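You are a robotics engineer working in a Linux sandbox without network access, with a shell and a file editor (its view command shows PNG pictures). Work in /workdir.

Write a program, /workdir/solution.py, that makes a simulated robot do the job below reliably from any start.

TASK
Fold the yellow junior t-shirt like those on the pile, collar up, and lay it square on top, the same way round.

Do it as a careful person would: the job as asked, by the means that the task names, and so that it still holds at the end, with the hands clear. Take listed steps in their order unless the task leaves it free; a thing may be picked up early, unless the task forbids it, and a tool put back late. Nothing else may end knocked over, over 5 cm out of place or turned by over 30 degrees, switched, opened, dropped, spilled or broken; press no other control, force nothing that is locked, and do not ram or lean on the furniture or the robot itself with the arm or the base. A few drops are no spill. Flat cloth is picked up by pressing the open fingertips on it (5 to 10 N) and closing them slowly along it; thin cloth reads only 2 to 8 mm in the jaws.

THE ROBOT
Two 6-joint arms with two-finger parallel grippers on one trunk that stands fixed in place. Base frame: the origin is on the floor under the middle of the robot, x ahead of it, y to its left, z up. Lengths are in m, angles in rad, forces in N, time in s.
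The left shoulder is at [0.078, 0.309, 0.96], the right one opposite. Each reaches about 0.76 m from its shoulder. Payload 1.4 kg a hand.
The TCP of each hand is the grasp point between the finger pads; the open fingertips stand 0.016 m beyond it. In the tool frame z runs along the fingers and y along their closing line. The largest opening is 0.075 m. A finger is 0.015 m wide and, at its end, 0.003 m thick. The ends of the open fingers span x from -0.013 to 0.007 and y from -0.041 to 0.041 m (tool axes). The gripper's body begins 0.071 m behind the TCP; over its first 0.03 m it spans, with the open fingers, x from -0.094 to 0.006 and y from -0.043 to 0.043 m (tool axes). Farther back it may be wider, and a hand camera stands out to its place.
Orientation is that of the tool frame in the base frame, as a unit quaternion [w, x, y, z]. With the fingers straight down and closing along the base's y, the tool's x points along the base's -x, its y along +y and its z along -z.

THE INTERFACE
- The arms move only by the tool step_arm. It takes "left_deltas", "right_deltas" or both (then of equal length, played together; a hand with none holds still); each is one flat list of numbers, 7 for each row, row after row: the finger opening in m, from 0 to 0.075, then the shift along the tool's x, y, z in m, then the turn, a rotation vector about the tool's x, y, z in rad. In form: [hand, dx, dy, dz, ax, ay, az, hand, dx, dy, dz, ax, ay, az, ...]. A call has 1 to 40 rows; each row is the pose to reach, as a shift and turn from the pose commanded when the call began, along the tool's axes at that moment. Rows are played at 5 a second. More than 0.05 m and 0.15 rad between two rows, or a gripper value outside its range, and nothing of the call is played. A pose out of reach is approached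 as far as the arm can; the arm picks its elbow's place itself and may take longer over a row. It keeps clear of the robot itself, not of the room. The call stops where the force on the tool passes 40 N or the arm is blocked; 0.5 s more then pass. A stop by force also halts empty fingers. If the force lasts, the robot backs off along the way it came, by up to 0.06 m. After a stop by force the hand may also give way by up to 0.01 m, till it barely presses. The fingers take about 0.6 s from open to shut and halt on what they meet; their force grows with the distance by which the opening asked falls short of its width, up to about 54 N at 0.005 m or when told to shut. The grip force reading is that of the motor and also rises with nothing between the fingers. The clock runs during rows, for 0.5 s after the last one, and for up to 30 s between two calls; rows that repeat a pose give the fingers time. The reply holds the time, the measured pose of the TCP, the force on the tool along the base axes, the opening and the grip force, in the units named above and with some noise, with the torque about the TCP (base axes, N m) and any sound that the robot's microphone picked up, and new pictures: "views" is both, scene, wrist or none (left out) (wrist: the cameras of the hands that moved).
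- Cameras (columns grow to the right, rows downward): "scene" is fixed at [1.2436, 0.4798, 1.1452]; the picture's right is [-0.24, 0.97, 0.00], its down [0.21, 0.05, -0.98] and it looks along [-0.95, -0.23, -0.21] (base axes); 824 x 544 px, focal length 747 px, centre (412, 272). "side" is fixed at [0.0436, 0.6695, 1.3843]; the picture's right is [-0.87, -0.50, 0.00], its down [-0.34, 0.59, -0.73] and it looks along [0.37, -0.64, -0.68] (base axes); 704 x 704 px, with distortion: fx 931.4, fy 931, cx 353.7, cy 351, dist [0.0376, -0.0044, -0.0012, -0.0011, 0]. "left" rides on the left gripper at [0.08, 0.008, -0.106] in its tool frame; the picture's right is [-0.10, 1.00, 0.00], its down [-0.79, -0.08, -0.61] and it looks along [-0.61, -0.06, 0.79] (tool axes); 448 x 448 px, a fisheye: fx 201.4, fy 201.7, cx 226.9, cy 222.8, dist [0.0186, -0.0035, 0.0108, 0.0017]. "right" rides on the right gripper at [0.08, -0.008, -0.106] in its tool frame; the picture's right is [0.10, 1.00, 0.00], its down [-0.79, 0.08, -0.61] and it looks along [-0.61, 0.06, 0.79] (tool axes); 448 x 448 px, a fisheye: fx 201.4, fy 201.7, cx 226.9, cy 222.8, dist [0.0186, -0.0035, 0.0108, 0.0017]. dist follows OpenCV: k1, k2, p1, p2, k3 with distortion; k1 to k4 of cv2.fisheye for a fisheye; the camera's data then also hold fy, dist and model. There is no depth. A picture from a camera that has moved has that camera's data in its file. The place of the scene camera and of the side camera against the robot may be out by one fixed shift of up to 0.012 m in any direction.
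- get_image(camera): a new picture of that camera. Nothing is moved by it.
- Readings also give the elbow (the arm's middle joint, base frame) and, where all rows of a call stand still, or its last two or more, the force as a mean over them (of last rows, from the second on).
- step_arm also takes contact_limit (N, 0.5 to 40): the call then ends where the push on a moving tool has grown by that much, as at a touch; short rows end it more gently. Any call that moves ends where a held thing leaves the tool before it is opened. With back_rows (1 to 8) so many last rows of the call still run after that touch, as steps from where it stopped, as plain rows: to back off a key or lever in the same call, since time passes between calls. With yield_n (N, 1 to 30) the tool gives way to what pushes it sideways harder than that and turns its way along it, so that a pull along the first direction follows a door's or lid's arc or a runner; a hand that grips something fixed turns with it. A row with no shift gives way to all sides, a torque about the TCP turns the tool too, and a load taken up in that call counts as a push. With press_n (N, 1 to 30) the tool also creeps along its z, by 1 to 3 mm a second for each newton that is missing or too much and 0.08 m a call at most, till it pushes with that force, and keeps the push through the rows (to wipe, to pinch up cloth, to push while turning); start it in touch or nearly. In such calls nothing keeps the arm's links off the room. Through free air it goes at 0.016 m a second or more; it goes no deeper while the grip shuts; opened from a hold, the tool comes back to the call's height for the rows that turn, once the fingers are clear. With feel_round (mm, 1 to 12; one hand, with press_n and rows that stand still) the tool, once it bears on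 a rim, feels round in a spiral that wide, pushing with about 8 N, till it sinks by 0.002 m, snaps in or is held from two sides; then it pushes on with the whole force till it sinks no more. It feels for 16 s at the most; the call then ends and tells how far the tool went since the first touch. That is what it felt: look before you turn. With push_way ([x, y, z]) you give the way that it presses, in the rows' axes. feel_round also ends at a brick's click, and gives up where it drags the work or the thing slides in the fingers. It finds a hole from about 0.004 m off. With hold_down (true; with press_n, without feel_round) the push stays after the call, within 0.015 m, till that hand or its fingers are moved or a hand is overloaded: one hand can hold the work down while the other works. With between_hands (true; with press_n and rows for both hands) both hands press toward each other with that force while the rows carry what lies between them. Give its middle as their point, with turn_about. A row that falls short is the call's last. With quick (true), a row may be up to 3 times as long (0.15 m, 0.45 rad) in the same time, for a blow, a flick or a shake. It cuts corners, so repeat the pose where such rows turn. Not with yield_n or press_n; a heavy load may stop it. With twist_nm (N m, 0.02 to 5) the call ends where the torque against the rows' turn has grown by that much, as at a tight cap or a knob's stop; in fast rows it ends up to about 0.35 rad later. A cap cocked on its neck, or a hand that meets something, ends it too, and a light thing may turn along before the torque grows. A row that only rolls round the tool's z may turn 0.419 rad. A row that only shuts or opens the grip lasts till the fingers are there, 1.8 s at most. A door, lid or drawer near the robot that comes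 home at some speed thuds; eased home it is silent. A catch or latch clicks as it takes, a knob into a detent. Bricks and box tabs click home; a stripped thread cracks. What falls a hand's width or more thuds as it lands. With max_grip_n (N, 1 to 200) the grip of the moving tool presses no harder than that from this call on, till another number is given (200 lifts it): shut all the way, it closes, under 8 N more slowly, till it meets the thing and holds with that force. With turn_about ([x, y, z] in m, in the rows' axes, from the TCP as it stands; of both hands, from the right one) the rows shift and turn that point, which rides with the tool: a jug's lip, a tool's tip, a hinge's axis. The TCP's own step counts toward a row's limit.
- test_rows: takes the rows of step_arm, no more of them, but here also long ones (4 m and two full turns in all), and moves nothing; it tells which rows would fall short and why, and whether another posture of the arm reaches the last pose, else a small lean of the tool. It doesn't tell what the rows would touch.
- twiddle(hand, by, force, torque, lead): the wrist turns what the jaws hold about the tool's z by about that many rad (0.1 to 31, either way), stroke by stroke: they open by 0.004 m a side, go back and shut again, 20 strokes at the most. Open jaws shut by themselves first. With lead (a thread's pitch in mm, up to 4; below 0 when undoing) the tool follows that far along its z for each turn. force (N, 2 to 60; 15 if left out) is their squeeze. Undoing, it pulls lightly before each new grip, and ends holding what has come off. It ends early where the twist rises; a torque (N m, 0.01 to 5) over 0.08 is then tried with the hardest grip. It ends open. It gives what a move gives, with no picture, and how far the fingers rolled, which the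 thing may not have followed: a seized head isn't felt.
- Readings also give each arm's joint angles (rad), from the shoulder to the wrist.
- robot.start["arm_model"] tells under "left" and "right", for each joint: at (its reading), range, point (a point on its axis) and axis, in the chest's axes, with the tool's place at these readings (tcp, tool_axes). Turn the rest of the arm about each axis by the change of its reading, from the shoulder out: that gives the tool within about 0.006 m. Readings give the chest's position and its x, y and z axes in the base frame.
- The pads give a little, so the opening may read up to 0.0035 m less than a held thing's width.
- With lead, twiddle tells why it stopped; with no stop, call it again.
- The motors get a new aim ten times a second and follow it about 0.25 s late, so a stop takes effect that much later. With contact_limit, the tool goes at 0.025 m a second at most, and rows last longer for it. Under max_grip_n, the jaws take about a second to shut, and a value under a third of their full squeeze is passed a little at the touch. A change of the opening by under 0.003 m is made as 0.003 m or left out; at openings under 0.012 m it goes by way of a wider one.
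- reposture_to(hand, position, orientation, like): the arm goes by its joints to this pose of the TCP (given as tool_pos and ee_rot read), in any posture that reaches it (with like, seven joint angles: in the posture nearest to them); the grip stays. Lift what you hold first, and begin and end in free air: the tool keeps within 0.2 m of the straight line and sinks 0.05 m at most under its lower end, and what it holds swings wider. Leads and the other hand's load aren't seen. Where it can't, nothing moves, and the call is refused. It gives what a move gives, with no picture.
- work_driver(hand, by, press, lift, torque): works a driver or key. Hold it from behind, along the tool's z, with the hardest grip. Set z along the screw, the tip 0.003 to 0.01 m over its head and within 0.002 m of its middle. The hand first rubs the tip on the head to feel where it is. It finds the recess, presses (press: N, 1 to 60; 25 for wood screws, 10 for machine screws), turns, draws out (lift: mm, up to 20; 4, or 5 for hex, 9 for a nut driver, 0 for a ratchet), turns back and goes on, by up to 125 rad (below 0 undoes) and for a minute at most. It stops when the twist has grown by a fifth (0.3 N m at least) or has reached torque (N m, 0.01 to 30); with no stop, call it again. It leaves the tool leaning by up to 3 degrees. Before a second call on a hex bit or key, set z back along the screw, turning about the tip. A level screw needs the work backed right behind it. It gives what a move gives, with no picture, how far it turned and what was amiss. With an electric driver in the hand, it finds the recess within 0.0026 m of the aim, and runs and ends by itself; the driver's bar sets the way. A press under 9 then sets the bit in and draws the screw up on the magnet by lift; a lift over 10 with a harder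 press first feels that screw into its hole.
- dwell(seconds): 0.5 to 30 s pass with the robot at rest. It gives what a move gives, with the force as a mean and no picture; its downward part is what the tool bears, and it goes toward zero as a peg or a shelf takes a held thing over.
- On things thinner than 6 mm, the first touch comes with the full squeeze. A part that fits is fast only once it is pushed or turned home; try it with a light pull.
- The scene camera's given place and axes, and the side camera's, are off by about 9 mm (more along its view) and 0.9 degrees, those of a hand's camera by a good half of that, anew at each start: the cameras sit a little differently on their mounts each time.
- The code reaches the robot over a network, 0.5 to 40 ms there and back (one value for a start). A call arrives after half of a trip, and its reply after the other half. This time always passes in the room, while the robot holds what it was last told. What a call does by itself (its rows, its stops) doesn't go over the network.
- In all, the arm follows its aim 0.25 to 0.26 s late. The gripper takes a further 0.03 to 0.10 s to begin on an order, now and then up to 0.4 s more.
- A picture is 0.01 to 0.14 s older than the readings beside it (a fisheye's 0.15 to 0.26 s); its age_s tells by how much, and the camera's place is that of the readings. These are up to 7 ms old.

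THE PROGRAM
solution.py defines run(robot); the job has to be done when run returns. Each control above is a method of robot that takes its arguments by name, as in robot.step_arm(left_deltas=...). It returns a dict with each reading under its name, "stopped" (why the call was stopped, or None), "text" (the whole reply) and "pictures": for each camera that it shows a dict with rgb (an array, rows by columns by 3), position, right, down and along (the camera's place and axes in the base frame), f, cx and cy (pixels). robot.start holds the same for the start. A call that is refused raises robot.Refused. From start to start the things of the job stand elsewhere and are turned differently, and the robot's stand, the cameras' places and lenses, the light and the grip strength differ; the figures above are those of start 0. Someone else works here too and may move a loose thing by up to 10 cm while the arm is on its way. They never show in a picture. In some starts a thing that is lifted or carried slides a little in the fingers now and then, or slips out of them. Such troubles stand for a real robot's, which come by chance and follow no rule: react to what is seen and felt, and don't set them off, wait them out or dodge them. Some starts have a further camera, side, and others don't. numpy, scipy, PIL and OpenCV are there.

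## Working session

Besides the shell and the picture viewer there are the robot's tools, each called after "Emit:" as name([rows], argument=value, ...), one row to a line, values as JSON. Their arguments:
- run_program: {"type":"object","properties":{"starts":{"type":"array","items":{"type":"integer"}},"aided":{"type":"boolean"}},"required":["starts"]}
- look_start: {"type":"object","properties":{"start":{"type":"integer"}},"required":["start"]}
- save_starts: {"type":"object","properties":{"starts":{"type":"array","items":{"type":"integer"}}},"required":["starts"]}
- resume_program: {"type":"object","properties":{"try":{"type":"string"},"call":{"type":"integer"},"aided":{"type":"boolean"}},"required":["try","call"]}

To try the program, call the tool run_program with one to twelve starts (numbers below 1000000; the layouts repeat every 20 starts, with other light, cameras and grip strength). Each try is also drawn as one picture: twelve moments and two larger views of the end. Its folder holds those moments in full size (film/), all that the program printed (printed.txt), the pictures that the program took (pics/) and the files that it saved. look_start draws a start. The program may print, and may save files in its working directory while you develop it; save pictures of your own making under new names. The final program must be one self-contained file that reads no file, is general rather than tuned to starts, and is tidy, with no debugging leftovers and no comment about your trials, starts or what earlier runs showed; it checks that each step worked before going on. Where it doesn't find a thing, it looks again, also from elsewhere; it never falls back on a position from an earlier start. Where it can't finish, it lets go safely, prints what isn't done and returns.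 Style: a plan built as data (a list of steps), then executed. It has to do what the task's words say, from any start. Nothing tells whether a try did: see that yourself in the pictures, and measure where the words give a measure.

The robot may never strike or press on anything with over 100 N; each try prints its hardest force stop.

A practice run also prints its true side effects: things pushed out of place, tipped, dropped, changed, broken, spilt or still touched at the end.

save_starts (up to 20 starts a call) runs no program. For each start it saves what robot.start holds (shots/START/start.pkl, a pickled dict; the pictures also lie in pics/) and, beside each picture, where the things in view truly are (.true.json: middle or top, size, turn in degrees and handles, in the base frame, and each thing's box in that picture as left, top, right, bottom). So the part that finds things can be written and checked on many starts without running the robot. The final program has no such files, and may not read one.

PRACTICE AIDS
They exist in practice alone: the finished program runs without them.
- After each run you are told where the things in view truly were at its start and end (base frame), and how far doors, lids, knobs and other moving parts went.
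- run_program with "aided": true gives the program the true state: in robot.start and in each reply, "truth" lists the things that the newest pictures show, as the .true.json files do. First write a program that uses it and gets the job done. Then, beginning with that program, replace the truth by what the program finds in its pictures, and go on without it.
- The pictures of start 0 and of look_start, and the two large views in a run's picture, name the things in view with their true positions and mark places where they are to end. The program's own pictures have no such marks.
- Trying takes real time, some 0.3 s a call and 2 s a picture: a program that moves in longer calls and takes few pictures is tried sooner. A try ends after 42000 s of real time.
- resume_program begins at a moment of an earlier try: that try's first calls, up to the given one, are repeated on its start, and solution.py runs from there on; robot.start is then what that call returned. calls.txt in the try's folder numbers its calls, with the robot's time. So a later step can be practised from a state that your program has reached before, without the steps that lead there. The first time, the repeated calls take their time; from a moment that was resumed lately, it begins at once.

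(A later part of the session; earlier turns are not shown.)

```bash
cd /workdir; cat src/f_site.py; cat src/a_head.py
```

```text
# ---------------------------------------------------------------- where the shirt is laid

# A way of laying down what hangs from both hands, which stand abreast, from a place on that level. The room that it
# takes is given as half widths at distances ahead; the cloth needs the table from so far ahead, and is next taken so far ahead.
Laying = namedtuple("Laying", "width lean level path distances half_widths borne grip", defaults=[None] * 4)
# A stop on its path. Distance ahead, height and the fingers' forward tilt are for both hands, or for the left and the right.
Stop = namedtuple("Stop", "ahead height tilt aside", defaults=(0, 0))

BY_SLEEVES = Laying(0.42, 10, TABLE, [(-0.04, 0.44), (-0.08, 0.34), (0.19, 0.07), (0.23, 0.035)],
                    (0, 0.3), (0.2, 0.2), -0.02, 0.02)
BY_HEM = Laying(0.31, 10, TABLE, [(0.25, 0.47), (0.4, 0.44), (0.38, 0.38), (0.03, 0.05), (0, 0.02)],
                (0, 0.4), (0.22, 0.22), 0.08, 0.19)
IN_HALF = Laying(0.28, 10, TABLE, [(0.12, 0.3), (0.175, 0.26), (0.145, 0.205), (0.1, 0.168), (0, 0.135, 10),
                                   (-0.085, 0.045, 20), (-0.11, 0.02, 22)], (-0.155, 0.05, 0.14), (0.18, 0.22, 0.11))
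BY_SIDE = Laying(0.148, (28, 23), TABLE, [(-0.09, 0.05), (-0.02, 0.2), (0.02, 0.39)])
ON_PILE = Laying(0.157, (28, 22), PILE_TOP, [
    (-0.05, 0.345, 45, 0.005), (-0.05, (0.29, 0.26), 45, 0.01), ((-0.01, -0.02), (0.25, 0.218), 50, 0.015),
    ((0.06, 0.07), (0.205, 0.192), 50, 0.015), ((0.114, 0.162), (0.162, 0.172), 50, 0.015),
    ((0.082, 0.105), 0.135, 50, 0.01), (0.03, 0.1, 52), (-0.03, 0.07, 55), ((-0.064, -0.067), 0.035, 55)])


def waypoints(laying, place):
    path = []
    for stop in (Stop(*entry) for entry in laying.path):
        path.append({})
        for hand, ahead, height, tilt in zip(HANDS, *(np.broadcast_to(value, 2) for value in stop[:3])):
            middle = at(place.middle, laying.level) + turn(2, place.heading) @ [ahead, stop.aside, height]
            path[-1][hand] = abreast(middle, place.heading, laying.width, rad(laying.lean), rad(tilt))[hand]
    return path


def crosswise(place):
    """The same place, facing the shirt's right side."""
    return Place(place.middle, place.heading - np.pi / 2)


def side_grip(place):
    """The hands on the left fold line of the shirt folded in half."""
    return abreast(at(place.middle + FOLD_LINE * unit(place.heading + np.pi / 2), TABLE), place.heading - np.pi / 2,
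                   0.14, rad([28, 26]))


def strain(motion, path, grip=None):
    """How hard it is for the arms to go along a path and to pinch with given poses."""
    costs = np.array([motion.choose(poses)[1] for poses in path])
    total = 0.04 * costs.sum() + np.maximum(0, costs - 3.2).sum() + costs[-1]
    if grip:
        joints, cost = motion.choose(grip, level=12)
        twists = [motion.arms[hand].pose(q).frame[:, 1] @ grip[hand].frame[:, 0] for hand, q in joints.items()]
        total += 2 * cost + 30 * np.square(twists).sum()
    return total


def places(xs, ys, headings):
    x, y, heading = combinations(xs, ys, rad(headings))
    return Place(np.column_stack([x, y, 0 * x]), heading)


def overlap(laying, site, pile, margin=0.02):
    """How far the room that a laying takes at a site reaches into the pile's; either may be many places."""
    ahead, aside, _ = np.moveaxis((pile_points(pile) - site.middle[..., None, :]) @ turn(2, site.heading), -1, 0)
    inside = np.min([ahead - laying.distances[0], laying.distances[-1] - ahead,
                     np.interp(ahead, laying.distances, laying.half_widths) - abs(aside)], 0)
    return np.maximum(0, inside.max(-1) + margin)


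def clear_of(pile, laying, site):
    """The site, moved ahead as far as the pile's true place calls for."""
    sites = Place(site.middle + np.outer(np.arange(0, 0.061, 0.01), unit(site.heading)), np.full(7, site.heading))
    return select(sites, overlap(laying, sites, pile).argmin())


def cheapest(choices, costs, further):
    """The choice whose cost, with its further cost, is the least, and that sum."""
    total, best = np.inf, 0
    for i in np.argsort(costs):
        if costs[i] < total:
            total, best = min((total, best), (costs[i] + further(select(choices, i)), i))
    return select(choices, best), total


def spreading_site(motion, table, piles, laying):
    """Where the shirt's near end is best laid, and the cost of that."""
    sites = places(np.arange(0.28, 0.56, 0.03), np.arange(-0.2, 0.33, 0.04), np.arange(-15, 61, 15))
    costs = 30 * np.maximum(0, -table.depth(rectangle(sites, laying.borne, laying.grip + 0.15, 0.19)).min(1))
    costs += sum(40 * overlap(laying, sites, pile) for pile in piles)
    costs += 3 * abs(sites.middle[:, 0] + laying.grip - 0.36) + 4 * (sites.middle[:, 1] - 0.08) ** 2 + 0.6 * sites.heading ** 2

    def effort(site):
        path = waypoints(laying, site)
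        return strain(motion, [path[1], path[-1]],
                      abreast(at(site.middle + laying.grip * unit(site.heading), TABLE), site.heading, 0.28, rad(10)))

    return cheapest(sites, costs, effort)


def folding_sites(motion, table, way_out, way_back):
    """Places for the shirt folded in half and for the pile beside it, where both arms work best."""
    halves = places(np.arange(0.405, 0.59, 0.035), np.arange(-0.08, 0.26, 0.03), [45, 55, 65, 75])
    overhang = np.maximum(0, -table.depth(rectangle(halves, -0.1, 0.2, 0.14)).min(1))
    half_costs = 30 * overhang + 20 * (halves.heading - rad(52)) ** 2
    for i in np.nonzero(overhang < 0.04)[0]:
        site = select(halves, i)
        half_costs[i] += strain(motion, [waypoints(IN_HALF, site)[k] for k in (1, -1)], side_grip(site))
    half_costs[overhang >= 0.04] = np.inf
    piles = places(np.arange(0.37, 0.62, 0.03), np.arange(-0.36, 0.37, 0.02), [50, 60, 70, 80, 90, 100])
    pile_costs = (way_out.or_dragged(piles) + way_back.remaining(piles)) / 2 + 3 * (piles.middle[:, 1] > 0)
    pile_costs[table.depth(piles.middle) < 0.09] = np.inf
    pile_costs += [(half_costs + 40 * overlap(IN_HALF, halves, pile)).min() for pile in map(Place._make, zip(*piles))]

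    def effort(pile):
        middle, heading = crosswise(pile)
        path = waypoints(ON_PILE, Place(middle + turn(2, heading) @ [0.006, -0.013, 0], heading))  # with reach to spare
        return sum(motion.choose(path[k], straight=True)[1] for k in (0, 4, -1))

    pile, _ = cheapest(piles, pile_costs, effort)
    return select(halves, (half_costs + 40 * overlap(IN_HALF, halves, pile)).argmin()), pile


def waiting_site(motion, table, way_out, half_site, pile_site):
    """Where the pile has to wait while the shirt is spread; None if it leaves room enough where it is."""
    def cramped(pile):
        return spreading_site(motion, table, [pile], BY_SLEEVES)[1] + spreading_site(motion, table, [pile, pile_site], BY_HEM)[1] > 5

    if not cramped(way_out.goal):
        return None
    if not cramped(pile_site):
        return pile_site
    piles = places(np.arange(0.36, 0.7, 0.02), np.arange(-0.66, 0.67, 0.02), np.arange(-30, 181, 15))
    costs = way_out.or_dragged(piles) + Pusher(motion.arms, table, pile_site, Pusher.BARE).remaining(piles)
    costs += 40 * overlap(IN_HALF, half_site, piles)
    for laying in (BY_SLEEVES, BY_HEM):
        costs += 40 * overlap(laying, spreading_site(motion, table, [], laying)[0], piles, 0.05)
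    return select(piles, costs.argmin())
"""Fold the loose t-shirt like those on the pile and lay it square on top."""
import re
from collections import namedtuple

import cv2
import numpy as np
from numpy import radians as rad
from scipy import ndimage
from scipy.optimize import least_squares, minimize
from scipy.spatial import ConvexHull
from scipy.spatial.transform import Rotation

HANDS = ("left", "right")
TABLE = 0.738  # height of the table top
TRAVEL = 0.90  # fingertips at this height clear all that lies on the table
PILE_TOP = 0.802
HALF = np.array([0.1145, 0.0945])  # half the pile's length and width
FOLD_LINE = 0.098  # from the shirt's middle to where its side is folded under
PRINT_LEVEL = 0.793  # height of the print on the pile
# The middles of the print's flag and green from the middle of a folded shirt: toward the collar, to the left.
FLAG, GREEN = np.array([0.003, -0.007, 0.0]), np.array([-0.056, 0.0015, 0.0])
UP = np.array([0.0, 0.0, 1.0])

Pose = namedtuple("Pose", "tip frame")
Place = namedtuple("Place", "middle heading")  # on the table; a shirt's heading points to its collar


class Setback(Exception):
    """A step did not work and has to be done again."""


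class Crumpled(Setback):
    """The shirt has to be opened out anew."""


def other(hand):
    return HANDS[hand == "left"]


def unit(angle):
    return np.stack([np.cos(angle), np.sin(angle), np.zeros_like(angle, float)], -1)


def at(point, z):
    return np.array([point[0], point[1], z])


def bearing(vector):
    return np.arctan2(vector[..., 1], vector[..., 0])


def wrap(angle):
    return (angle + np.pi) % (2 * np.pi) - np.pi


def length(vector):
    return np.linalg.norm(vector, axis=-1)


def combinations(*values):
    """Every combination of the values, as one flat array for each."""
    return [grid.ravel() for grid in np.meshgrid(*values, indexing="ij")]


def select(record, index):
    return type(record)(*(field[index] for field in record))


def turn(axis, angle):
    """Rotation matrices about the base axis 0, 1 or 2."""
    angle = np.asarray(angle, float)
    i, j = (axis + 1) % 3, (axis + 2) % 3
    matrix = np.zeros(angle.shape + (3, 3))
    matrix[..., axis, axis] = 1
    matrix[..., i, i] = matrix[..., j, j] = np.cos(angle)
    matrix[..., j, i] = np.sin(angle)
    matrix[..., i, j] = -np.sin(angle)
    return matrix


def spin(vector):
    """Rotation matrices from rotation vectors."""
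    vector = np.asarray(vector, float)
    return Rotation.from_rotvec(vector.reshape(-1, 3)).as_matrix().reshape(vector.shape + (3,))


def rotvec(first, second):
    """The turn from one frame to another, in the axes of the first."""
    return Rotation.from_matrix(np.swapaxes(first, -1, -2) @ second).as_rotvec()


def downward(yaw, tilt=0.0, toward=None):
    """Fingers down, the camera looking along yaw; then the tips swung by tilt toward a heading."""
    toward = yaw if toward is None else toward
    return turn(2, toward) @ turn(1, -tilt) @ turn(2, yaw - toward) @ np.diag([-1.0, 1.0, -1.0])


def abreast(middle, ahead, width, lean=0.0, tilt=0.0):
    """Both hands side by side, cameras outward, the tips leaning together and tilted ahead."""
    swing = spin(-tilt * unit(ahead + np.pi / 2))
    return {hand: Pose(middle + side * width / 2 * unit(ahead + np.pi / 2),
                       swing @ downward(ahead - side * np.pi / 2, lean))
            for hand, side, lean in zip(HANDS, (1, -1), np.broadcast_to(lean, 2))}
```

Emit:
run_program(starts=[240,260,280], aided=true)

```text
start 240: the program ran to its end; ended at 1018 s after 475 calls; force stops 0; side effects: none; picture: runs/098_start240/film.png
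truly, at the start (base frame, m): yellow junior t-shirt middle [0.365, 0.343, 0.77], its own corners (two of the hem, then the upper outer ends) [[0.351, 0.309, 0.742], [0.388, 0.338, 0.742], [0.456, 0.342, 0.741], [0.277, 0.381, 0.741]], the middle of its top edge [0.379, 0.406, 0.741], 21% lying open; folded yellow t-shirt middle [0.538, 0.168, 0.792], turned -35.0 degrees; folded yellow t-shirt middle [0.534, 0.172, 0.771], turned -33.0 degrees; folded yellow t-shirt middle [0.542, 0.174, 0.75], turned -36.0 degrees
truly, at the end (base frame, m): yellow junior t-shirt middle [0.555, 0.158, 0.814], its own corners (two of the hem, then the upper outer ends) [[0.552, 0.242, 0.804], [0.583, 0.173, 0.81], [0.606, 0.21, 0.811], [0.536, 0.14, 0.803]], the middle of its top edge [0.625, 0.235, 0.812], 30% lying open; folded yellow t-shirt middle [0.546, 0.158, 0.792], turned -41.0 degrees; folded yellow t-shirt middle [0.546, 0.166, 0.771], turned -40.0 degrees; folded yellow t-shirt middle [0.541, 0.167, 0.75], turned -35.0 degrees
Could not open the shirt out: a move ended early (out of reach)
Could not open the shirt out: a hand got too little cloth
Could not fold the shirt in half: the shirt does not lie flat
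Could not open the shirt out: a hand got too little cloth
The shirt lies folded on the pile.

start 260: the program ran to its end; ended at 573 s after 268 calls; force stops 0; side effects: junior pile was pushed out of place; picture: runs/098_start260/film.png
truly, at the start (base frame, m): yellow junior t-shirt middle [0.365, 0.343, 0.77], its own corners (two of the hem, then the upper outer ends) [[0.351, 0.309, 0.742], [0.389, 0.337, 0.742], [0.456, 0.342, 0.741], [0.277, 0.381, 0.741]], the middle of its top edge [0.379, 0.406, 0.741], 21% lying open; folded yellow t-shirt middle [0.538, 0.168, 0.792], turned -35.0 degrees; folded yellow t-shirt middle [0.534, 0.172, 0.771], turned -33.0 degrees; folded yellow t-shirt middle [0.542, 0.174, 0.75], turned -36.0 degrees
truly, at the end (base frame, m): yellow junior t-shirt middle [0.535, -0.007, 0.747], its own corners (two of the hem, then the upper outer ends) [[0.476, 0.153, 0.742], [0.676, -0.071, 0.758], [0.696, -0.133, 0.741], [0.472, 0.126, 0.745]], the middle of its top edge [0.617, 0.09, 0.742], 51% lying open; folded yellow t-shirt middle [0.342, 0.717, 0.792], turned -59.0 degrees; folded yellow t-shirt middle [0.345, 0.713, 0.771], turned -58.0 degrees; folded yellow t-shirt middle [0.345, 0.713, 0.75], turned -57.0 degrees
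Could not fold the shirt in half: a hand got too little cloth
Could not have the pile where both hands reach it: the pile is not where it should be
Could not have the pile where both hands reach it: the pile is not where it should be
Could not have the pile where both hands reach it: the pile is not where it should be
Could not slide the pile back to its place: the pile is not where it should be
Could not slide the pile back to its place: the pile is not where it should be
Could not slide the pile back to its place: the pile is not where it should be
Not done: have the pile where both hands reach it; fold its sides under and lay it on the pile; pat the folded shirt even; slide the pile back to its place

start 280: the program ran to its end; ended at 375 s after 194 calls; force stops 0; side effects: junior pile was pushed out of place; picture: runs/098_start280/film.png
truly, at the start (base frame, m): yellow junior t-shirt middle [0.365, 0.343, 0.77], its own corners (two of the hem, then the upper outer ends) [[0.351, 0.309, 0.742], [0.388, 0.338, 0.742], [0.456, 0.342, 0.741], [0.277, 0.381, 0.741]], the middle of its top edge [0.379, 0.406, 0.741], 21% lying open; folded yellow t-shirt middle [0.538, 0.168, 0.792], turned -35.0 degrees; folded yellow t-shirt middle [0.534, 0.172, 0.771], turned -33.0 degrees; folded yellow t-shirt middle [0.542, 0.174, 0.75], turned -36.0 degrees
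truly, at the end (base frame, m): yellow junior t-shirt middle [0.3, 0.329, 0.762], its own corners (two of the hem, then the upper outer ends) [[0.313, 0.295, 0.741], [0.361, 0.336, 0.741], [0.434, 0.39, 0.742], [0.174, 0.336, 0.75]], the middle of its top edge [0.306, 0.382, 0.741], 26% lying open; folded yellow t-shirt middle [0.362, 0.681, 0.792], turned -55.0 degrees; folded yellow t-shirt middle [0.366, 0.677, 0.771], turned -53.0 degrees; folded yellow t-shirt middle [0.37, 0.678, 0.75], turned -52.0 degrees
Could not open the shirt out: a move ended early (out of reach)
Could not open the shirt out: the hands cannot reach the shirt
Could not open the shirt out: the hands cannot reach the shirt
Could not open the shirt out: the hands cannot reach the shirt
Could not slide the pile back to its place: the pile is not where it should be
Could not slide the pile back to its place: the pile is not where it should be
Could not slide the pile back to its place: the pile is not where it should be
Not done: open the shirt out; spread the shirt flat; make room to fold it; fold the shirt in half; have the pile where both hands reach it; fold its sides under and lay it on the pile; pat the folded shirt even; slide the pile back to its place
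```

```bash
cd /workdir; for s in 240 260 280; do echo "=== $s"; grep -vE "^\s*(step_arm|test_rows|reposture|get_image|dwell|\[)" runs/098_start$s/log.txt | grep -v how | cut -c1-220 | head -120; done
```

```text
=== 240
>> survey
   sites Place(middle=array([0.545, 0.01 , 0.   ]), heading=np.float64(0.7853981633974483)) Place(middle=array([0.4 , 0.32, 0.  ]), heading=np.float64(1.5707963267948966)) Place(middle=array([0.38, 0.66, 0.  ]), heading=
>> room_to_spread
    sink 0.0085
    sink 0.0033
    sink 0.0019
    level 0.0016
   stroke left Stroke(face=np.int64(0), side=np.float64(0.054), distance=np.float64(0.062)) Place(middle=array([0.588, 0.206, 0.   ]), heading=np.float64(0.40160744764040646))
  pile (0.591 0.218 25) true (0.589 0.214 26) (0.588 0.212 27) (0.591 0.208 26)
    sink 0.0041
    sink 0.0076
    sink 0.0068
    sink 0.0006
    level -0.0036
   stroke right Stroke(face=np.int64(1), side=np.float64(0.064), distance=np.float64(0.051000000000000004)) Place(middle=array([0.584, 0.264, 0.   ]), heading=np.float64(-0.10288786374120285))
  pile (0.584 0.266 -10) true (0.582 0.266 -9) (0.576 0.265 -8) (0.577 0.260 -9)
    sink 0.0058
    sink 0.0033
    sink 0.0004
    level 0.0003
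   stroke left Stroke(face=np.int64(1), side=np.float64(-0.028444444444444442), distance=np.float64(0.095)) Place(middle=array([0.579, 0.364, 0.   ]), heading=np.float64(0.2707547854038366))
  pile (0.585 0.369 20) true (0.582 0.365 20) (0.578 0.365 21) (0.580 0.362 21)
    sink 0.0080
    sink 0.0024
    level 0.0019
   stroke left Stroke(face=np.int64(1), side=np.float64(-0.007111111111111114), distance=np.float64(0.095)) Place(middle=array([0.547, 0.457, 0.   ]), heading=np.float64(0.4563883795749847))
  pile (0.551 0.464 28) true (0.548 0.460 28) (0.549 0.457 29) (0.551 0.454 29)
    sink 0.0080
    sink 0.0012
    level 0.0013
   stroke left Stroke(face=np.int64(1), side=np.float64(-0.021333333333333336), distance=np.float64(0.095)) Place(middle=array([0.493, 0.542, 0.   ]), heading=np.float64(0.8160570290157754))
  pile (0.491 0.540 50) true (0.490 0.535 51) (0.487 0.540 52) (0.490 0.539 52)
    sink 0.0078
    sink 0.0040
    sink 0.0001
    level 0.0019
   stroke left Stroke(face=np.int64(1), side=np.float64(0.0), distance=np.float64(0.095)) Place(middle=array([0.418, 0.601, 0.   ]), heading=np.float64(0.8798695023077352))
  pile (0.417 0.601 51) true (0.415 0.596 52) (0.412 0.601 53) (0.414 0.600 53)
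    sink 0.0065
    sink 0.0052
    sink 0.0005
    level 0.0022
   stroke left Stroke(face=np.int64(1), side=np.float64(0.049777777777777775), distance=np.float64(0.073)) Place(middle=array([0.379, 0.657, 0.   ]), heading=np.float64(0.2917667076035786))
  pile (0.384 0.656 12) true (0.381 0.652 13) (0.375 0.654 14) (0.376 0.653 15)
>> open_out
  truth open 0.20 hem [[0.351, 0.309, 0.742], [0.387, 0.34, 0.741]] sleeves [[0.442, 0.39, 0.741], [0.277, 0.381, 0.741]] neck [0.372, 0.406, 0.742] corners [[0.267, 0.39, 0.745], [0.31, 0.263, 0.756], [0.457, 0.302, 0.7
== CK heap call 118 t=236.2
   take cost 1.24
     ! left hand out of reach, approached as far as the arm can: row 2 (row 2: the arm would meet the robot's body; short by 0.006 m and 0.017 rad)
     ! left hand out of reach, approached as far as the arm can: row 3 (row 3: the arm would meet the robot's body; short by 0.007 m and 0.017 rad)
     ! left hand out of reach, approached as far as the arm can: row 3 (row 3: the arm would meet the robot's body; short by 0.004 m and 0.017 rad)
     ! left hand out of reach, approached as far as the arm can: row 3 (row 3: the arm would meet the robot's body; short by 0.005 m and 0.017 rad)
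>> SETBACK Setback('a move ended early (out of reach)')
>> open_out
  truth open 0.20 hem [[0.355, 0.308, 0.742], [0.39, 0.34, 0.741]] sleeves [[0.448, 0.386, 0.741], [0.283, 0.379, 0.741]] neck [0.373, 0.407, 0.742] corners [[0.271, 0.386, 0.745], [0.294, 0.27, 0.756], [0.451, 0.295, 0.
== CK heap call 136 t=267.7
   take cost 0.29
   took [0.004, 0.0149]
  truth open 0.29 hem [[0.381, 0.271, 0.742], [0.438, 0.286, 0.741]] sleeves [[0.505, 0.255, 0.741], [0.291, 0.381, 0.741]] neck [0.426, 0.374, 0.742] corners [[0.265, 0.343, 0.745], [0.466, 0.15, 0.751], [0.523, 0.254, 
== CK drawn call 144 t=285.9
   take cost 0.81
   took [0.0002, 0.0035]
>> SETBACK Setback('a hand got too little cloth')
>> open_out
  truth open 0.32 hem [[0.385, 0.256, 0.742], [0.447, 0.257, 0.741]] sleeves [[0.512, 0.213, 0.741], [0.294, 0.383, 0.741]] neck [0.446, 0.344, 0.742] corners [[0.286, 0.393, 0.742], [0.263, 0.324, 0.749], [0.459, 0.108,
== CK heap call 155 t=315.0
   take cost 0.18
   took [0.0042, 0.0042]
   width 0.283 tension 0.002
   width 0.333 tension 0.008
   width 0.383 tension 0.012
   width 0.433 tension 0.021
== CK hang5 call 164 t=336.5
>> spread
  truth open 0.49 hem [[0.386, 0.342, 0.742], [0.507, 0.133, 0.744]] sleeves [[0.528, 0.094, 0.741], [0.593, 0.518, 0.749]] neck [0.495, 0.33, 0.742] corners [[0.386, 0.342, 0.742], [0.521, 0.082, 0.743], [0.639, 0.12, 0
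== CK hem call 170 t=351.8
   take cost 0.75
   took [0.0034, 0.0032]
   width 0.253 tension 0.004
   width 0.283 tension 0.011
   width 0.313 tension 0.010
   width 0.343 tension -0.000
   width 0.373 tension 0.009
   width 0.403 tension 0.012
== CK hang7 call 181 t=372.1
>> room_to_fold
>> fold_in_half
  truth open 0.62 hem [[0.36, 0.537, 0.742], [0.484, 0.299, 0.741]] sleeves [[0.274, 0.113, 0.703], [0.63, 0.358, 0.743]] neck [0.496, 0.148, 0.742] corners [[0.36, 0.537, 0.742], [0.272, 0.093, 0.707], [0.459, 0.108, 0.
== CK print call 188 t=404.6
   flat Place(middle=array([0.442, 0.226, 0.   ]), heading=np.float64(-0.9312410778349306)) [-0.146  0.085] 0.7526496773281831 0.089372
>> SETBACK Crumpled('the shirt does not lie flat')
>> room_to_spread
>> open_out
  truth open 0.62 hem [[0.36, 0.537, 0.742], [0.484, 0.299, 0.741]] sleeves [[0.274, 0.113, 0.703], [0.63, 0.358, 0.743]] neck [0.496, 0.148, 0.742] corners [[0.36, 0.537, 0.742], [0.272, 0.093, 0.707], [0.459, 0.108, 0.
== CK heap call 193 t=423.1
   take cost 1.03
   took [0.0, 0.0043]
>> SETBACK Setback('a hand got too little cloth')
>> open_out
  truth open 0.61 hem [[0.362, 0.531, 0.742], [0.486, 0.292, 0.742]] sleeves [[0.277, 0.12, 0.691], [0.615, 0.376, 0.741]] neck [0.491, 0.146, 0.742] corners [[0.362, 0.531, 0.742], [0.253, 0.117, 0.733], [0.454, 0.106, 
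== CK heap call 204 t=455.2
   take cost 0.38
   took [0.0035, 0.0054]
   width 0.351 tension 0.002
   width 0.401 tension 0.024
== CK hang11 call 211 t=473.8
     ! right hand out of reach, approached as far as the arm can: row 1 (row 1: the arm can't take that pose from this posture; short by 0.0 m and 0.052 rad)
>> spread
  truth open 0.70 hem [[0.313, 0.444, 0.742], [0.331, 0.147, 0.742]] sleeves [[0.553, 0.088, 0.744], [0.561, 0.531, 0.744]] neck [0.535, 0.274, 0.742] corners [[0.313, 0.444, 0.742], [0.329, 0.14, 0.749], [0.611, 0.118, 
== CK hem call 220 t=496.9
   take cost 0.02
   took [0.0022, 0.0035]
   width 0.258 tension 0.005
   width 0.288 tension 0.013
== CK hang13 call 228 t=513.5
     ! right hand out of reach, approached as far as the arm can: row 1 (row 1: the arm can't take that pose from this posture; short by 0.0 m and 0.052 rad)
>> room_to_fold
>> fold_in_half
  truth open 0.90 hem [[0.326, 0.469, 0.752], [0.268, 0.184, 0.742]] sleeves [[0.534, 0.087, 0.751], [0.634, 0.402, 0.741]] neck [0.684, 0.216, 0.742] corners [[0.326, 0.469, 0.752], [0.256, 0.183, 0.742], [0.581, 0.058,
== CK print call 238 t=548.9
=== 260
>> survey
   sites Place(middle=array([0.545, 0.01 , 0.   ]), heading=np.float64(0.7853981633974483)) Place(middle=array([0.4 , 0.32, 0.  ]), heading=np.float64(1.5707963267948966)) Place(middle=array([0.36, 0.66, 0.  ]), heading=
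>> room_to_spread
    sink 0.0062
    sink 0.0065
    sink 0.0003
    level 0.0002
   stroke left Stroke(face=np.int64(0), side=np.float64(0.054), distance=np.float64(0.062)) Place(middle=array([0.589, 0.206, 0.   ]), heading=np.float64(0.40555952392885397))
  pile (0.593 0.217 25) true (0.590 0.213 25) (0.589 0.210 27) (0.591 0.207 25)
    sink 0.0052
    sink 0.0054
    sink 0.0022
    level 0.0003
   stroke right Stroke(face=np.int64(1), side=np.float64(0.064), distance=np.float64(0.051000000000000004)) Place(middle=array([0.585, 0.262, 0.   ]), heading=np.float64(-0.10153923671835485))
  pile (0.588 0.262 -8) true (0.585 0.261 -7) (0.580 0.260 -6) (0.580 0.256 -7)
    sink 0.0076
    sink 0.0074
    sink 0.0000
    level -0.0000
   stroke left Stroke(face=np.int64(1), side=np.float64(-0.028444444444444442), distance=np.float64(0.084)) Place(middle=array([0.583, 0.349, 0.   ]), heading=np.float64(0.25592749579736757))
  pile (0.584 0.351 21) true (0.581 0.347 21) (0.578 0.346 22) (0.579 0.344 22)
    sink 0.0071
    sink 0.0059
    sink 0.0003
    level 0.0006
   stroke left Stroke(face=np.int64(1), side=np.float64(0.0), distance=np.float64(0.073)) Place(middle=array([0.558, 0.419, 0.   ]), heading=np.float64(0.36586825359813435))
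  pile (0.562 0.424 22) true (0.559 0.420 23) (0.557 0.419 24) (0.558 0.416 24)
    sink 0.0056
    sink 0.0057
    sink 0.0004
    level 0.0011
   stroke left Stroke(face=np.int64(1), side=np.float64(-0.021333333333333336), distance=np.float64(0.062)) Place(middle=array([0.532, 0.48 , 0.   ]), heading=np.float64(0.6042944034068336))
  pile (0.530 0.480 41) true (0.528 0.475 42) (0.528 0.473 43) (0.530 0.471 42)
    sink 0.0071
    sink 0.0061
    sink 0.0003
    level 0.0009
   stroke left Stroke(face=np.int64(1), side=np.float64(-0.014222222222222228), distance=np.float64(0.095)) Place(middle=array([0.458, 0.545, 0.   ]), heading=np.float64(0.9428047294599653))
  pile (0.449 0.544 56) true (0.449 0.539 57) (0.446 0.543 58) (0.448 0.542 58)
    sink 0.0065
    sink 0.0062
    sink 0.0002
    level 0.0010
   stroke left Stroke(face=np.int64(1), side=np.float64(0.028444444444444442), distance=np.float64(0.095)) Place(middle=array([0.387, 0.61 , 0.   ]), heading=np.float64(0.5313919128495115))
  pile (0.394 0.609 26) true (0.392 0.606 26) (0.392 0.604 27) (0.393 0.602 28)
    sink 0.0079
    sink 0.0042
    sink 0.0003
    level 0.0000
   stroke left Stroke(face=np.int64(1), side=np.float64(0.014222222222222214), distance=np.float64(0.062)) Place(middle=array([0.371, 0.666, 0.   ]), heading=np.float64(0.31203589718282637))
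  pile (0.369 0.664 12) true (0.367 0.661 13) (0.362 0.662 14) (0.362 0.661 15)
>> open_out
  truth open 0.20 hem [[0.351, 0.309, 0.742], [0.387, 0.339, 0.741]] sleeves [[0.448, 0.356, 0.744], [0.277, 0.381, 0.741]] neck [0.37, 0.409, 0.742] corners [[0.254, 0.337, 0.746], [0.316, 0.262, 0.747], [0.466, 0.343, 
== CK heap call 134 t=255.8
   take cost 0.43
   took [0.0053, 0.0151]
  truth open 0.28 hem [[0.356, 0.291, 0.742], [0.41, 0.297, 0.741]] sleeves [[0.474, 0.2, 0.741], [0.285, 0.384, 0.741]] neck [0.418, 0.37, 0.742] corners [[0.268, 0.374, 0.749], [0.43, 0.161, 0.742], [0.486, 0.208, 0.74
== CK drawn call 142 t=275.0
   take cost 0.95
   took [0.0036, 0.0053]
   width 0.246 tension 0.002
   width 0.296 tension 0.003
   width 0.346 tension 0.000
   width 0.396 tension 0.011
   width 0.446 tension 0.030
== CK hang3 call 152 t=298.6
     ! right hand out of reach, approached as far as the arm can: row 1 (row 1: the arm can't take that pose from this posture; short by 0.0 m and 0.07 rad)
>> spread
  truth open 0.57 hem [[0.33, 0.386, 0.742], [0.384, 0.114, 0.743]] sleeves [[0.609, 0.116, 0.743], [0.569, 0.522, 0.749]] neck [0.486, 0.308, 0.742] corners [[0.33, 0.386, 0.742], [0.38, 0.106, 0.748], [0.617, 0.114, 0.
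== CK hem call 161 t=322.7
   take cost 0.05
   took [0.0031, 0.0034]
   width 0.245 tension -0.001
   width 0.275 tension 0.013
== CK hang5 call 169 t=338.6
>> room_to_fold
>> fold_in_half
  truth open 0.90 hem [[0.297, 0.477, 0.743], [0.222, 0.193, 0.739]] sleeves [[0.51, 0.021, 0.744], [0.585, 0.379, 0.741]] neck [0.654, 0.227, 0.742] corners [[0.297, 0.477, 0.743], [0.216, 0.185, 0.735], [0.51, 0.021, 0
== CK print call 176 t=368.4
   flat Place(middle=array([0.552, 0.248, 0.   ]), heading=np.float64(-0.28396083356754354)) [-0.152  0.168] 1.0 0.135404
   take cost 0.05
   took [0.0036, 0.0]
>> SETBACK Setback('a hand got too little cloth')
>> fold_in_half
  truth open 0.90 hem [[0.272, 0.453, 0.742], [0.225, 0.189, 0.708]] sleeves [[0.496, -0.002, 0.744], [0.563, 0.369, 0.741]] neck [0.631, 0.212, 0.742] corners [[0.272, 0.453, 0.742], [0.219, 0.167, 0.709], [0.496, -0.00
== CK print call 188 t=393.0
   flat Place(middle=array([0.529, 0.23 , 0.   ]), heading=np.float64(-0.260315304958487)) [-0.153  0.173] 1.0 0.1333
   take cost 0.00
   took [0.0034, 0.0022]
   width 0.282 tension 0.004
   width 0.302 tension 0.012
== CK hang8 call 196 t=409.3
>> fetch_pile
    sink 0.0086
    sink 0.0037
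    sink 0.0004
    level 0.0007
   stroke left Stroke(face=np.int64(1), side=np.float64(-0.064), distance=np.float64(0.028999999999999998)) Place(middle=array([0.357, 0.694, 0.   ]), heading=np.float64(0.5129868964379363))
  pile (0.359 0.693 29) true (0.359 0.687 30) (0.361 0.684 31) (0.362 0.683 32)
    sink 0.0076
    sink 0.0047
    sink 0.0010
    level 0.0005
   stroke left Stroke(face=np.int64(1), side=np.float64(-0.007111111111111114), distance=np.float64(0.018)) Place(middle=array([0.35 , 0.709, 0.   ]), heading=np.float64(0.5281639997638382))
  pile (0.351 0.709 31) true (0.351 0.702 32) (0.354 0.698 33) (0.355 0.697 34)
>> SETBACK Setback('the pile is not where it should be')
>> fetch_pile
    sink 0.0075
    sink 0.0046
    sink 0.0004
    level 0.0009
   stroke left Stroke(face=np.int64(1), side=np.float64(0.007111111111111114), distance=np.float64(0.018)) Place(middle=array([0.342, 0.724, 0.   ]), heading=np.float64(0.521528662411768))
  pile (0.342 0.722 30) true (0.342 0.717 31) (0.345 0.713 32) (0.345 0.713 33)
>> SETBACK Setback('the pile is not where it should be')
>> fetch_pile
>> SETBACK Setback('the pile is not where it should be')
>> return_pile
>> SETBACK Setback('the pile is not where it should be')
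>> return_pile
>> SETBACK Setback('the pile is not where it should be')
=== 280
>> survey
   sites Place(middle=array([0.545, 0.01 , 0.   ]), heading=np.float64(0.7853981633974483)) Place(middle=array([0.4 , 0.32, 0.  ]), heading=np.float64(1.5707963267948966)) Place(middle=array([0.36, 0.66, 0.  ]), heading=
>> room_to_spread
    sink 0.0064
    sink 0.0055
    sink 0.0036
    sink 0.0006
    level -0.0033
   stroke right Stroke(face=np.int64(0), side=np.float64(0.054), distance=np.float64(0.062)) Place(middle=array([0.589, 0.205, 0.   ]), heading=np.float64(0.40581669584927804))
  pile (0.591 0.210 22) true (0.589 0.210 22) (0.586 0.209 24) (0.592 0.207 22)
    sink 0.0067
    sink 0.0069
    sink 0.0063
    sink 0.0008
    level -0.0034
   stroke right Stroke(face=np.int64(1), side=np.float64(0.03555555555555554), distance=np.float64(0.084)) Place(middle=array([0.581, 0.289, 0.   ]), heading=np.float64(-0.11027035651361494))
  pile (0.590 0.289 -11) true (0.587 0.290 -11) (0.582 0.288 -9) (0.586 0.282 -11)
    sink 0.0074
    sink 0.0055
    sink 0.0042
    sink 0.0007
    level -0.0026
   stroke left Stroke(face=np.int64(1), side=np.float64(-0.035555555555555556), distance=np.float64(0.084)) Place(middle=array([0.586, 0.376, 0.   ]), heading=np.float64(0.29326479560796254))
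  pile (0.590 0.379 23) true (0.587 0.376 23) (0.585 0.375 24) (0.590 0.373 23)
    sink 0.0067
    sink 0.0057
    sink 0.0001
    level -0.0010
   stroke left Stroke(face=np.int64(1), side=np.float64(-0.007111111111111114), distance=np.float64(0.095)) Place(middle=array([0.548, 0.465, 0.   ]), heading=np.float64(0.5089254217640734))
  pile (0.550 0.467 29) true (0.547 0.465 30) (0.549 0.460 31) (0.554 0.460 31)
    sink 0.0048
    sink 0.0076
    sink 0.0016
    level -0.0015
   stroke left Stroke(face=np.int64(1), side=np.float64(-0.021333333333333336), distance=np.float64(0.095)) Place(middle=array([0.488, 0.543, 0.   ]), heading=np.float64(0.8470639602393635))
  pile (0.485 0.542 53) true (0.484 0.538 53) (0.481 0.542 54) (0.486 0.544 54)
    sink 0.0097
    sink 0.0060
    sink 0.0002
    level -0.0010
   stroke left Stroke(face=np.int64(1), side=np.float64(-0.007111111111111114), distance=np.float64(0.073)) Place(middle=array([0.424, 0.584, 0.   ]), heading=np.float64(1.0026522312873731))
  pile (0.422 0.584 57) true (0.421 0.580 58) (0.419 0.583 59) (0.423 0.585 59)
    sink 0.0071
    sink 0.0052
    sink 0.0007
    level -0.0015
   stroke left Stroke(face=np.int64(1), side=np.float64(0.04266666666666666), distance=np.float64(0.095)) Place(middle=array([0.368, 0.653, 0.   ]), heading=np.float64(0.3345741199492924))
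  pile (0.376 0.651 13) true (0.372 0.649 14) (0.368 0.650 15) (0.372 0.649 16)
>> open_out
  truth open 0.21 hem [[0.351, 0.309, 0.742], [0.388, 0.338, 0.742]] sleeves [[0.461, 0.363, 0.743], [0.277, 0.381, 0.741]] neck [0.378, 0.407, 0.742] corners [[0.253, 0.337, 0.746], [0.309, 0.263, 0.756], [0.478, 0.358,
== CK heap call 122 t=242.8
   take cost 1.99
   took [0.003, 0.0154]
     ! left hand out of reach, approached as far as the arm can: row 8 (row 8: the arm would meet the robot's body; short by 0.011 m and 0.0 rad)
     ! left hand out of reach, approached as far as the arm can: row 2 (row 2: the arm would meet the robot's body; short by 0.005 m and 0.0 rad)
     ! left hand out of reach, approached as far as the arm can: row 2 (row 2: the arm would meet the robot's body; short by 0.006 m and 0.0 rad)
     ! left hand out of reach, approached as far as the arm can: row 2 (row 2: the arm would meet the robot's body; short by 0.005 m and 0.0 rad)
>> SETBACK Crumpled(Setback('a move ended early (out of reach)'))
     ! left hand out of reach, approached as far as the arm can: row 3 (row 3: the arm would meet the robot's body; short by 0.021 m and 0.0 rad)
>> room_to_spread
>> open_out
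  truth open 0.26 hem [[0.313, 0.295, 0.741], [0.361, 0.336, 0.741]] sleeves [[0.434, 0.39, 0.742], [0.174, 0.336, 0.75]] neck [0.306, 0.382, 0.741] corners [[0.164, 0.339, 0.746], [0.173, 0.254, 0.742], [0.407, 0.284, 0
== CK heap call 143 t=284.5
   take cost 25.92
>> SETBACK Setback('the hands cannot reach the shirt')
>> open_out
  truth open 0.26 hem [[0.313, 0.295, 0.741], [0.361, 0.336, 0.741]] sleeves [[0.434, 0.39, 0.742], [0.174, 0.336, 0.75]] neck [0.306, 0.382, 0.741] corners [[0.164, 0.339, 0.746], [0.173, 0.254, 0.742], [0.407, 0.284, 0
== CK heap call 147 t=298.4
   take cost 23.09
>> SETBACK Setback('the hands cannot reach the shirt')
>> open_out
  truth open 0.26 hem [[0.313, 0.295, 0.741], [0.361, 0.336, 0.741]] sleeves [[0.434, 0.39, 0.742], [0.174, 0.336, 0.75]] neck [0.306, 0.382, 0.741] corners [[0.164, 0.339, 0.746], [0.173, 0.254, 0.742], [0.407, 0.284, 0
== CK heap call 151 t=312.3
   take cost 21.10
>> SETBACK Setback('the hands cannot reach the shirt')
>> return_pile
    sink 0.0062
    sink 0.0076
    sink 0.0053
    sink 0.0005
    level -0.0012
   stroke left Stroke(face=np.int64(1), side=np.float64(-0.064), distance=np.float64(0.018)) Place(middle=array([0.367, 0.669, 0.   ]), heading=np.float64(0.4159418916103047))
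  pile (0.370 0.668 24) true (0.369 0.666 25) (0.368 0.664 26) (0.373 0.664 27)
    sink 0.0066
    sink 0.0083
    sink 0.0033
    sink 0.0005
    level -0.0012
   stroke left Stroke(face=np.int64(1), side=np.float64(-0.064), distance=np.float64(0.018)) Place(middle=array([0.36 , 0.685, 0.   ]), heading=np.float64(0.6093696644689265))
  pile (0.363 0.684 34) true (0.362 0.681 35) (0.366 0.677 37) (0.370 0.678 38)
>> SETBACK Setback('the pile is not where it should be')
>> return_pile
>> SETBACK Setback('the pile is not where it should be')
>> return_pile
>> SETBACK Setback('the pile is not where it should be')
>> done
  final open 0.26 hem [[0.313, 0.295, 0.741], [0.361, 0.336, 0.741]] sleeves [[0.434, 0.39, 0.742], [0.174, 0.336, 0.75]] neck [0.306, 0.382, 0.741] corners [[0.164, 0.339, 0.746], [0.173, 0.254, 0.742], [0.407, 0.284, 0
```

```bash
cd /workdir; cat src/e_push.py
```

```text
# ---------------------------------------------------------------- sliding the pile

# A fingertip pushes on a face (0: toward the collar, then on round to the left), so far to the left
# of the pile's point of balance, over that distance.
Stroke = namedtuple("Stroke", "face side distance")
BALANCE = -0.008  # that point, from the pile's middle toward the collar
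DEPTHS, SIDES_OF_FACE = HALF[[0, 1, 0, 1]] + [BALANCE, 0, -BALANCE, 0], np.array([0.054, 0.064, 0.054, 0.064])
GYRATION = 0.0061  # square of the radius at which the table's friction acts on the pile


def pushed(place, stroke, share=1.0):
    """Where a stroke, or a share of it, leaves the pile."""
    distance = share * stroke.distance
    swing = -distance * stroke.side / GYRATION
    way, heading = place.heading + stroke.face * np.pi / 2 + swing / 2, place.heading + swing
    chord = (distance * np.sinc(swing / 2 / np.pi))[..., None] * unit(way)
    return Place(place.middle + chord + BALANCE * (unit(place.heading) - unit(heading)), heading)


def contact(place, stroke):
    """Where the fingertip is when it touches the pile, and which way it pushes."""
    way = place.heading + stroke.face * np.pi / 2
    offset = stroke.side[..., None] * unit(way + np.pi / 2) - DEPTHS[stroke.face][..., None] * unit(way)
    return place.middle + BALANCE * unit(place.heading) + offset, way


def misplacement(place, goal):
    return length(place.middle - goal.middle), abs(wrap(place.heading - goal.heading))


class Pusher:
    """Plans strokes on the pile's lowest shirt that take the pile to a goal."""

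    # Without and with the folded shirt riding on it: the pile's top, the force that slides it, how near its goal it
    # should end, and how near to the arm's base and how far from it it can be pushed, by the angle between push and arm.
    ANGLES = rad([0, 30, 60, 90, 120, 150, 180])
    BARE = PILE_TOP + 0.003, 1.5, 0.03, [0.33, 0.25, 0.21, 0, 0, 0, 0], [0.715, 0.72, 0.685, 0.645, 0.56, 0.48, 0.41]
    LADEN = PILE_TOP + 0.04, 1.9, 0.022, [0.38, 0.3, 0.24, 0, 0, 0, 0], [0.715, 0.715, 0.67, 0.6, 0.5, 0.43, 0.38]
    ACROSS = unit(rad([[24], [-24]]))  # an arm that reaches across the robot stays ahead of a line with this normal
    CELL, CELLS = np.array([0.02, 0.02, rad(10)]), np.array([27, 75, 29])  # the grid of places: x, y, turn from the goal
    CORNER = np.array([0.24, -0.74, rad(-140)])
    HOPELESS, DRAGGING = 8.0, 2.0  # costs: of a pile that no strokes take to the goal, and of dragging it there instead
    # The corners of the closed fingertips, and the rest of the hand: fingers, body, rail, camera and wrist.
    FINGERTIPS = np.column_stack(combinations([-0.005, 0.01], [-0.004, 0.004], [0.0]))
    HAND = np.array([(x, side * y, -z) for side in (-1, 1) for x, y, z in [
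        *((x, y, z) for y, z in ((0.01, 0.02), (0.019, 0.04), (0.031, 0.055), (0.032, 0.08)) for x in (0.01, -0.005 - z)),
        (0.01, 0.043, 0.087), (-0.091, 0.043, 0.087), (-0.037, 0.068, 0.116), (-0.105, 0, 0.116),
        (0.075, 0.02, 0.1), (0.105, 0.02, 0.125), (-0.041, 0.04, 0.18)]])

    def __init__(self, arms, table, goal, load, obstacle=None, outward=False):
        """Work out, for a grid of places, the cost of getting to the goal from each, or outward from it to each."""
        self.arms, self.table, self.goal, self.obstacle = arms, table, goal, obstacle
        self.top, self.force, self.tolerance, *self.reach = load
        self.failed = []  # where strokes began that came to grief
        self.visited = []  # where the pile has been
        self.corner = goal.middle - self.CELL * np.round((goal.middle - self.CORNER) / self.CELL)  # one cell is the goal
        grid = self.corner + self.CELL * np.column_stack(combinations(*map(range, self.CELLS)))
        places = Place(grid * [1, 1, 0], goal.heading + grid[:, 2])
        usable = np.nonzero(table.depth(places.middle) > 0.08)[0]
        moves = []
        for stroke in map(Stroke._make, zip(*self.strokes(7, [0.02, 0.04, 0.065, 0.095]))):
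            costs = self.cost(pushed(select(places, usable), stroke, -1.0 * outward), stroke).min(0)
            starts = usable[np.isfinite(costs)]
            moves.append((starts.astype(np.int32), costs[np.isfinite(costs)].astype(np.float32),
                          self.cells(pushed(select(places, starts), stroke, -1.0 if outward else 1.0))))
        values = self.untidiness(places)
        for _ in range(14):
            self.values = ndimage.gaussian_filter(values.reshape(self.CELLS), 0.4)
            for starts, costs, ends in moves:
                values[starts] = np.minimum(values[starts], costs + self.lookup(ends))

    def strokes(self, sides, distances):
        """Strokes that keep well away from the pile's corners."""
        face, side, distance = combinations(np.arange(4), np.linspace(-1, 1, sides), distances)
        strokes = Stroke(face, side * SIDES_OF_FACE[face], distance)
        return select(strokes, abs(pushed(Place(0, 0), strokes).heading) < 0.85)

    def cells(self, places):
        grid = np.column_stack([places.middle[:, :2], wrap(places.heading - self.goal.heading)])
        return ((grid - self.corner) / self.CELL).T.astype(np.float32)

    def lookup(self, cells):
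        return ndimage.map_coordinates(self.values, cells, order=1, cval=self.HOPELESS)

    def untidiness(self, place):
        """The cost of leaving the pile at a place."""
        away, askew = misplacement(place, self.goal)
        error = (away ** 2 + (0.12 * askew) ** 2) / self.tolerance ** 2
        return np.minimum(0.2 * error + 0.1 * error ** 2, self.HOPELESS)

    def remaining(self, places):
        """The cost of getting to the goal from each place."""
        return np.minimum(self.untidiness(places), self.lookup(self.cells(places)))

    def or_dragged(self, places):
        """The same, or that of dragging the pile where that is less."""
        return np.minimum(self.remaining(places), self.DRAGGING + 3 * misplacement(places, self.goal)[0])

    def cost(self, place, stroke):
        """The cost of strokes for each hand."""
        margins, trespass = 1.0, 0.0
        for share in (0, 1):
            now = pushed(place, stroke, share)
            tip, way = contact(now, stroke)
            offsets = tip - [[at(self.arms[hand].base, 0)] for hand in HANDS]
            angles = abs(wrap(way - bearing(offsets)))
            near, far = (np.interp(angles, self.ANGLES, limits) for limits in self.reach)
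            for margin in (self.table.depth(now.middle) - 0.08, self.table.depth(tip - 0.03 * unit(way)),
                           tip[:, 0] - 0.245 - 0.11 * np.maximum(0, np.cos(way)), length(offsets) - near,
                           far - length(offsets), (offsets * self.ACROSS).sum(-1)):
                margins = np.minimum(margins, margin)
            if self.obstacle:
                points = np.concatenate([pile_points(now)[..., [0, 2, 6, 8], :], (tip - 0.03 * unit(way))[:, None]], 1)
                trespass += np.maximum(0, self.obstacle.depth(points).max(1) + 0.01)
        return np.where(margins < 0, np.inf,
                        0.13 + 10 * stroke.distance ** 2 + 6 * np.maximum(0, 0.02 - margins) + 10 * trespass)

    def drag_goal(self, place):
        """Where the pile is best drawn in to before it is pushed; that is where it is if strokes alone do better."""
        shifts = 0.02 * np.column_stack(combinations(np.arange(-9, 1), np.arange(-6, 7), [0]))
        shifts = shifts[abs(shifts[:, 1]) <= -shifts[:, 0]]
        places = Place(place.middle + shifts, np.full(len(shifts), place.heading))
        return places.middle[np.argmin(self.remaining(places) + self.DRAGGING * shifts.any(1) + 3 * length(shifts))]

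    def next_stroke(self, place):
        """The best stroke, with the hand for it and its path; None if the pile is best left where it is."""
        strokes = self.strokes(19, np.arange(0.018, 0.1, 0.011))
        ends = pushed(place, strokes)
        totals = self.cost(place, strokes) + self.remaining(ends)
        for away, askew in (misplacement(ends, earlier) for earlier in self.visited):
            totals += 0.25 * np.exp(-(away / 0.035) ** 2 - (askew / 0.3) ** 2)
        self.visited.append(place)
        for tip in self.failed:
            totals += length(contact(place, strokes)[0] - tip) < 0.04
        for side, index in zip(*np.unravel_index(np.argsort(totals, axis=None)[:150], totals.shape)):
            if totals[side, index] < self.untidiness(place):
                hand, stroke = HANDS[side], select(strokes, index)
                path = self.path(hand, place, stroke)
                if path:
                    return stroke, hand, path
        return None

    def postures(self, hand, tip, way, stroke):
        """Postures, with their costs, in which the closed fingers meet the pile steeply, and at its lowest shirt first."""
        arm = self.arms[hand]
        yaw, tilt, lean = combinations(rad(np.arange(-110, 111, 10)), rad([8, 14, 21, 28, 35, 43]), rad(np.arange(-50, 51, 10)))
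        frames = spin(-tilt[:, None] * unit(way + np.pi / 2)) @ downward(bearing(tip - arm.base) + yaw, lean, way + np.pi / 2)
        ends, body = (points @ frames.transpose(0, 2, 1) for points in (self.FINGERTIPS, self.HAND))
        leading = ends[np.arange(len(ends)), (ends @ unit(way)).argmax(1)]
        lowest = ends[..., 2].min(1)
        q, _ = solved = arm.solve(tip - np.column_stack([leading[:, :2], lowest]), frames)
        freedom = np.minimum(arm.freedom(*solved, arm.pose(q).tip, frames), 2.8 - q[:, 2])
        heights = body[..., 2] - lowest[:, None]
        behind = np.minimum(*((leading[:, None] - body) @ unit(way + error) for error in (-0.1, 0.1)))
        beside = abs(stroke.side + (body - leading[:, None]) @ unit(way + np.pi / 2)) - HALF[1 - stroke.face % 2] - 0.02
        clearance = np.minimum(np.max([TABLE + heights - self.top - 0.01, behind - 0.05 * heights, beside], 0),
                               heights - 0.006 + 0.1 * self.HAND[:, 2]).min(1)
        wedge = (behind / heights)[:, self.HAND[:, 2] == -0.02].min(1)
        fault = 40 * np.maximum(0, 0.08 - freedom) + 300 * np.maximum(0, -clearance)
        return q, fault + 0.2 * (1 + frames[:, 2, 2]) + 0.6 * np.maximum(0, wedge - 0.15) + 40 * (leading[:, 2] - lowest)

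    def path(self, hand, place, stroke):
        """The hand's poses from before a stroke till after it, and the forces it exerts; None if it has none."""
        tips, ways = contact(pushed(place, stroke, np.array([0, 0, 0.25, 0.5, 0.75, 1, 1])), stroke)
        ahead, loaded = np.array([[-0.025, 0, 0.003, 0.003, 0.003, 0.003, -0.02], [0, 0.3, 1, 1, 1, 1, 0]])
        layers = []
        for tip, way in zip(tips + ahead[:, None] * unit(ways) + TABLE * UP, ways):
            q, cost = self.postures(hand, tip, way, stroke)
            q, cost = q[cost < 1], cost[cost < 1]
            if not len(q):
                return None
            totals = cost[None] + (layers[-1][2][:, None] + ((q - layers[-1][0][:, None]) ** 2).sum(-1) if layers else 0)
            layers.append((q, totals.argmin(0), totals.min(0)))
        choice, path = layers[-1][2].argmin(), []
        for q, came_from, _ in layers[::-1]:
            path.insert(0, q[choice])
            choice = came_from[choice]
        if abs(np.diff(path, axis=0)).max() < 0.9:
            return self.arms[hand].pose(np.array(path)), self.force * loaded[:, None] * unit(ways)
        return None
```

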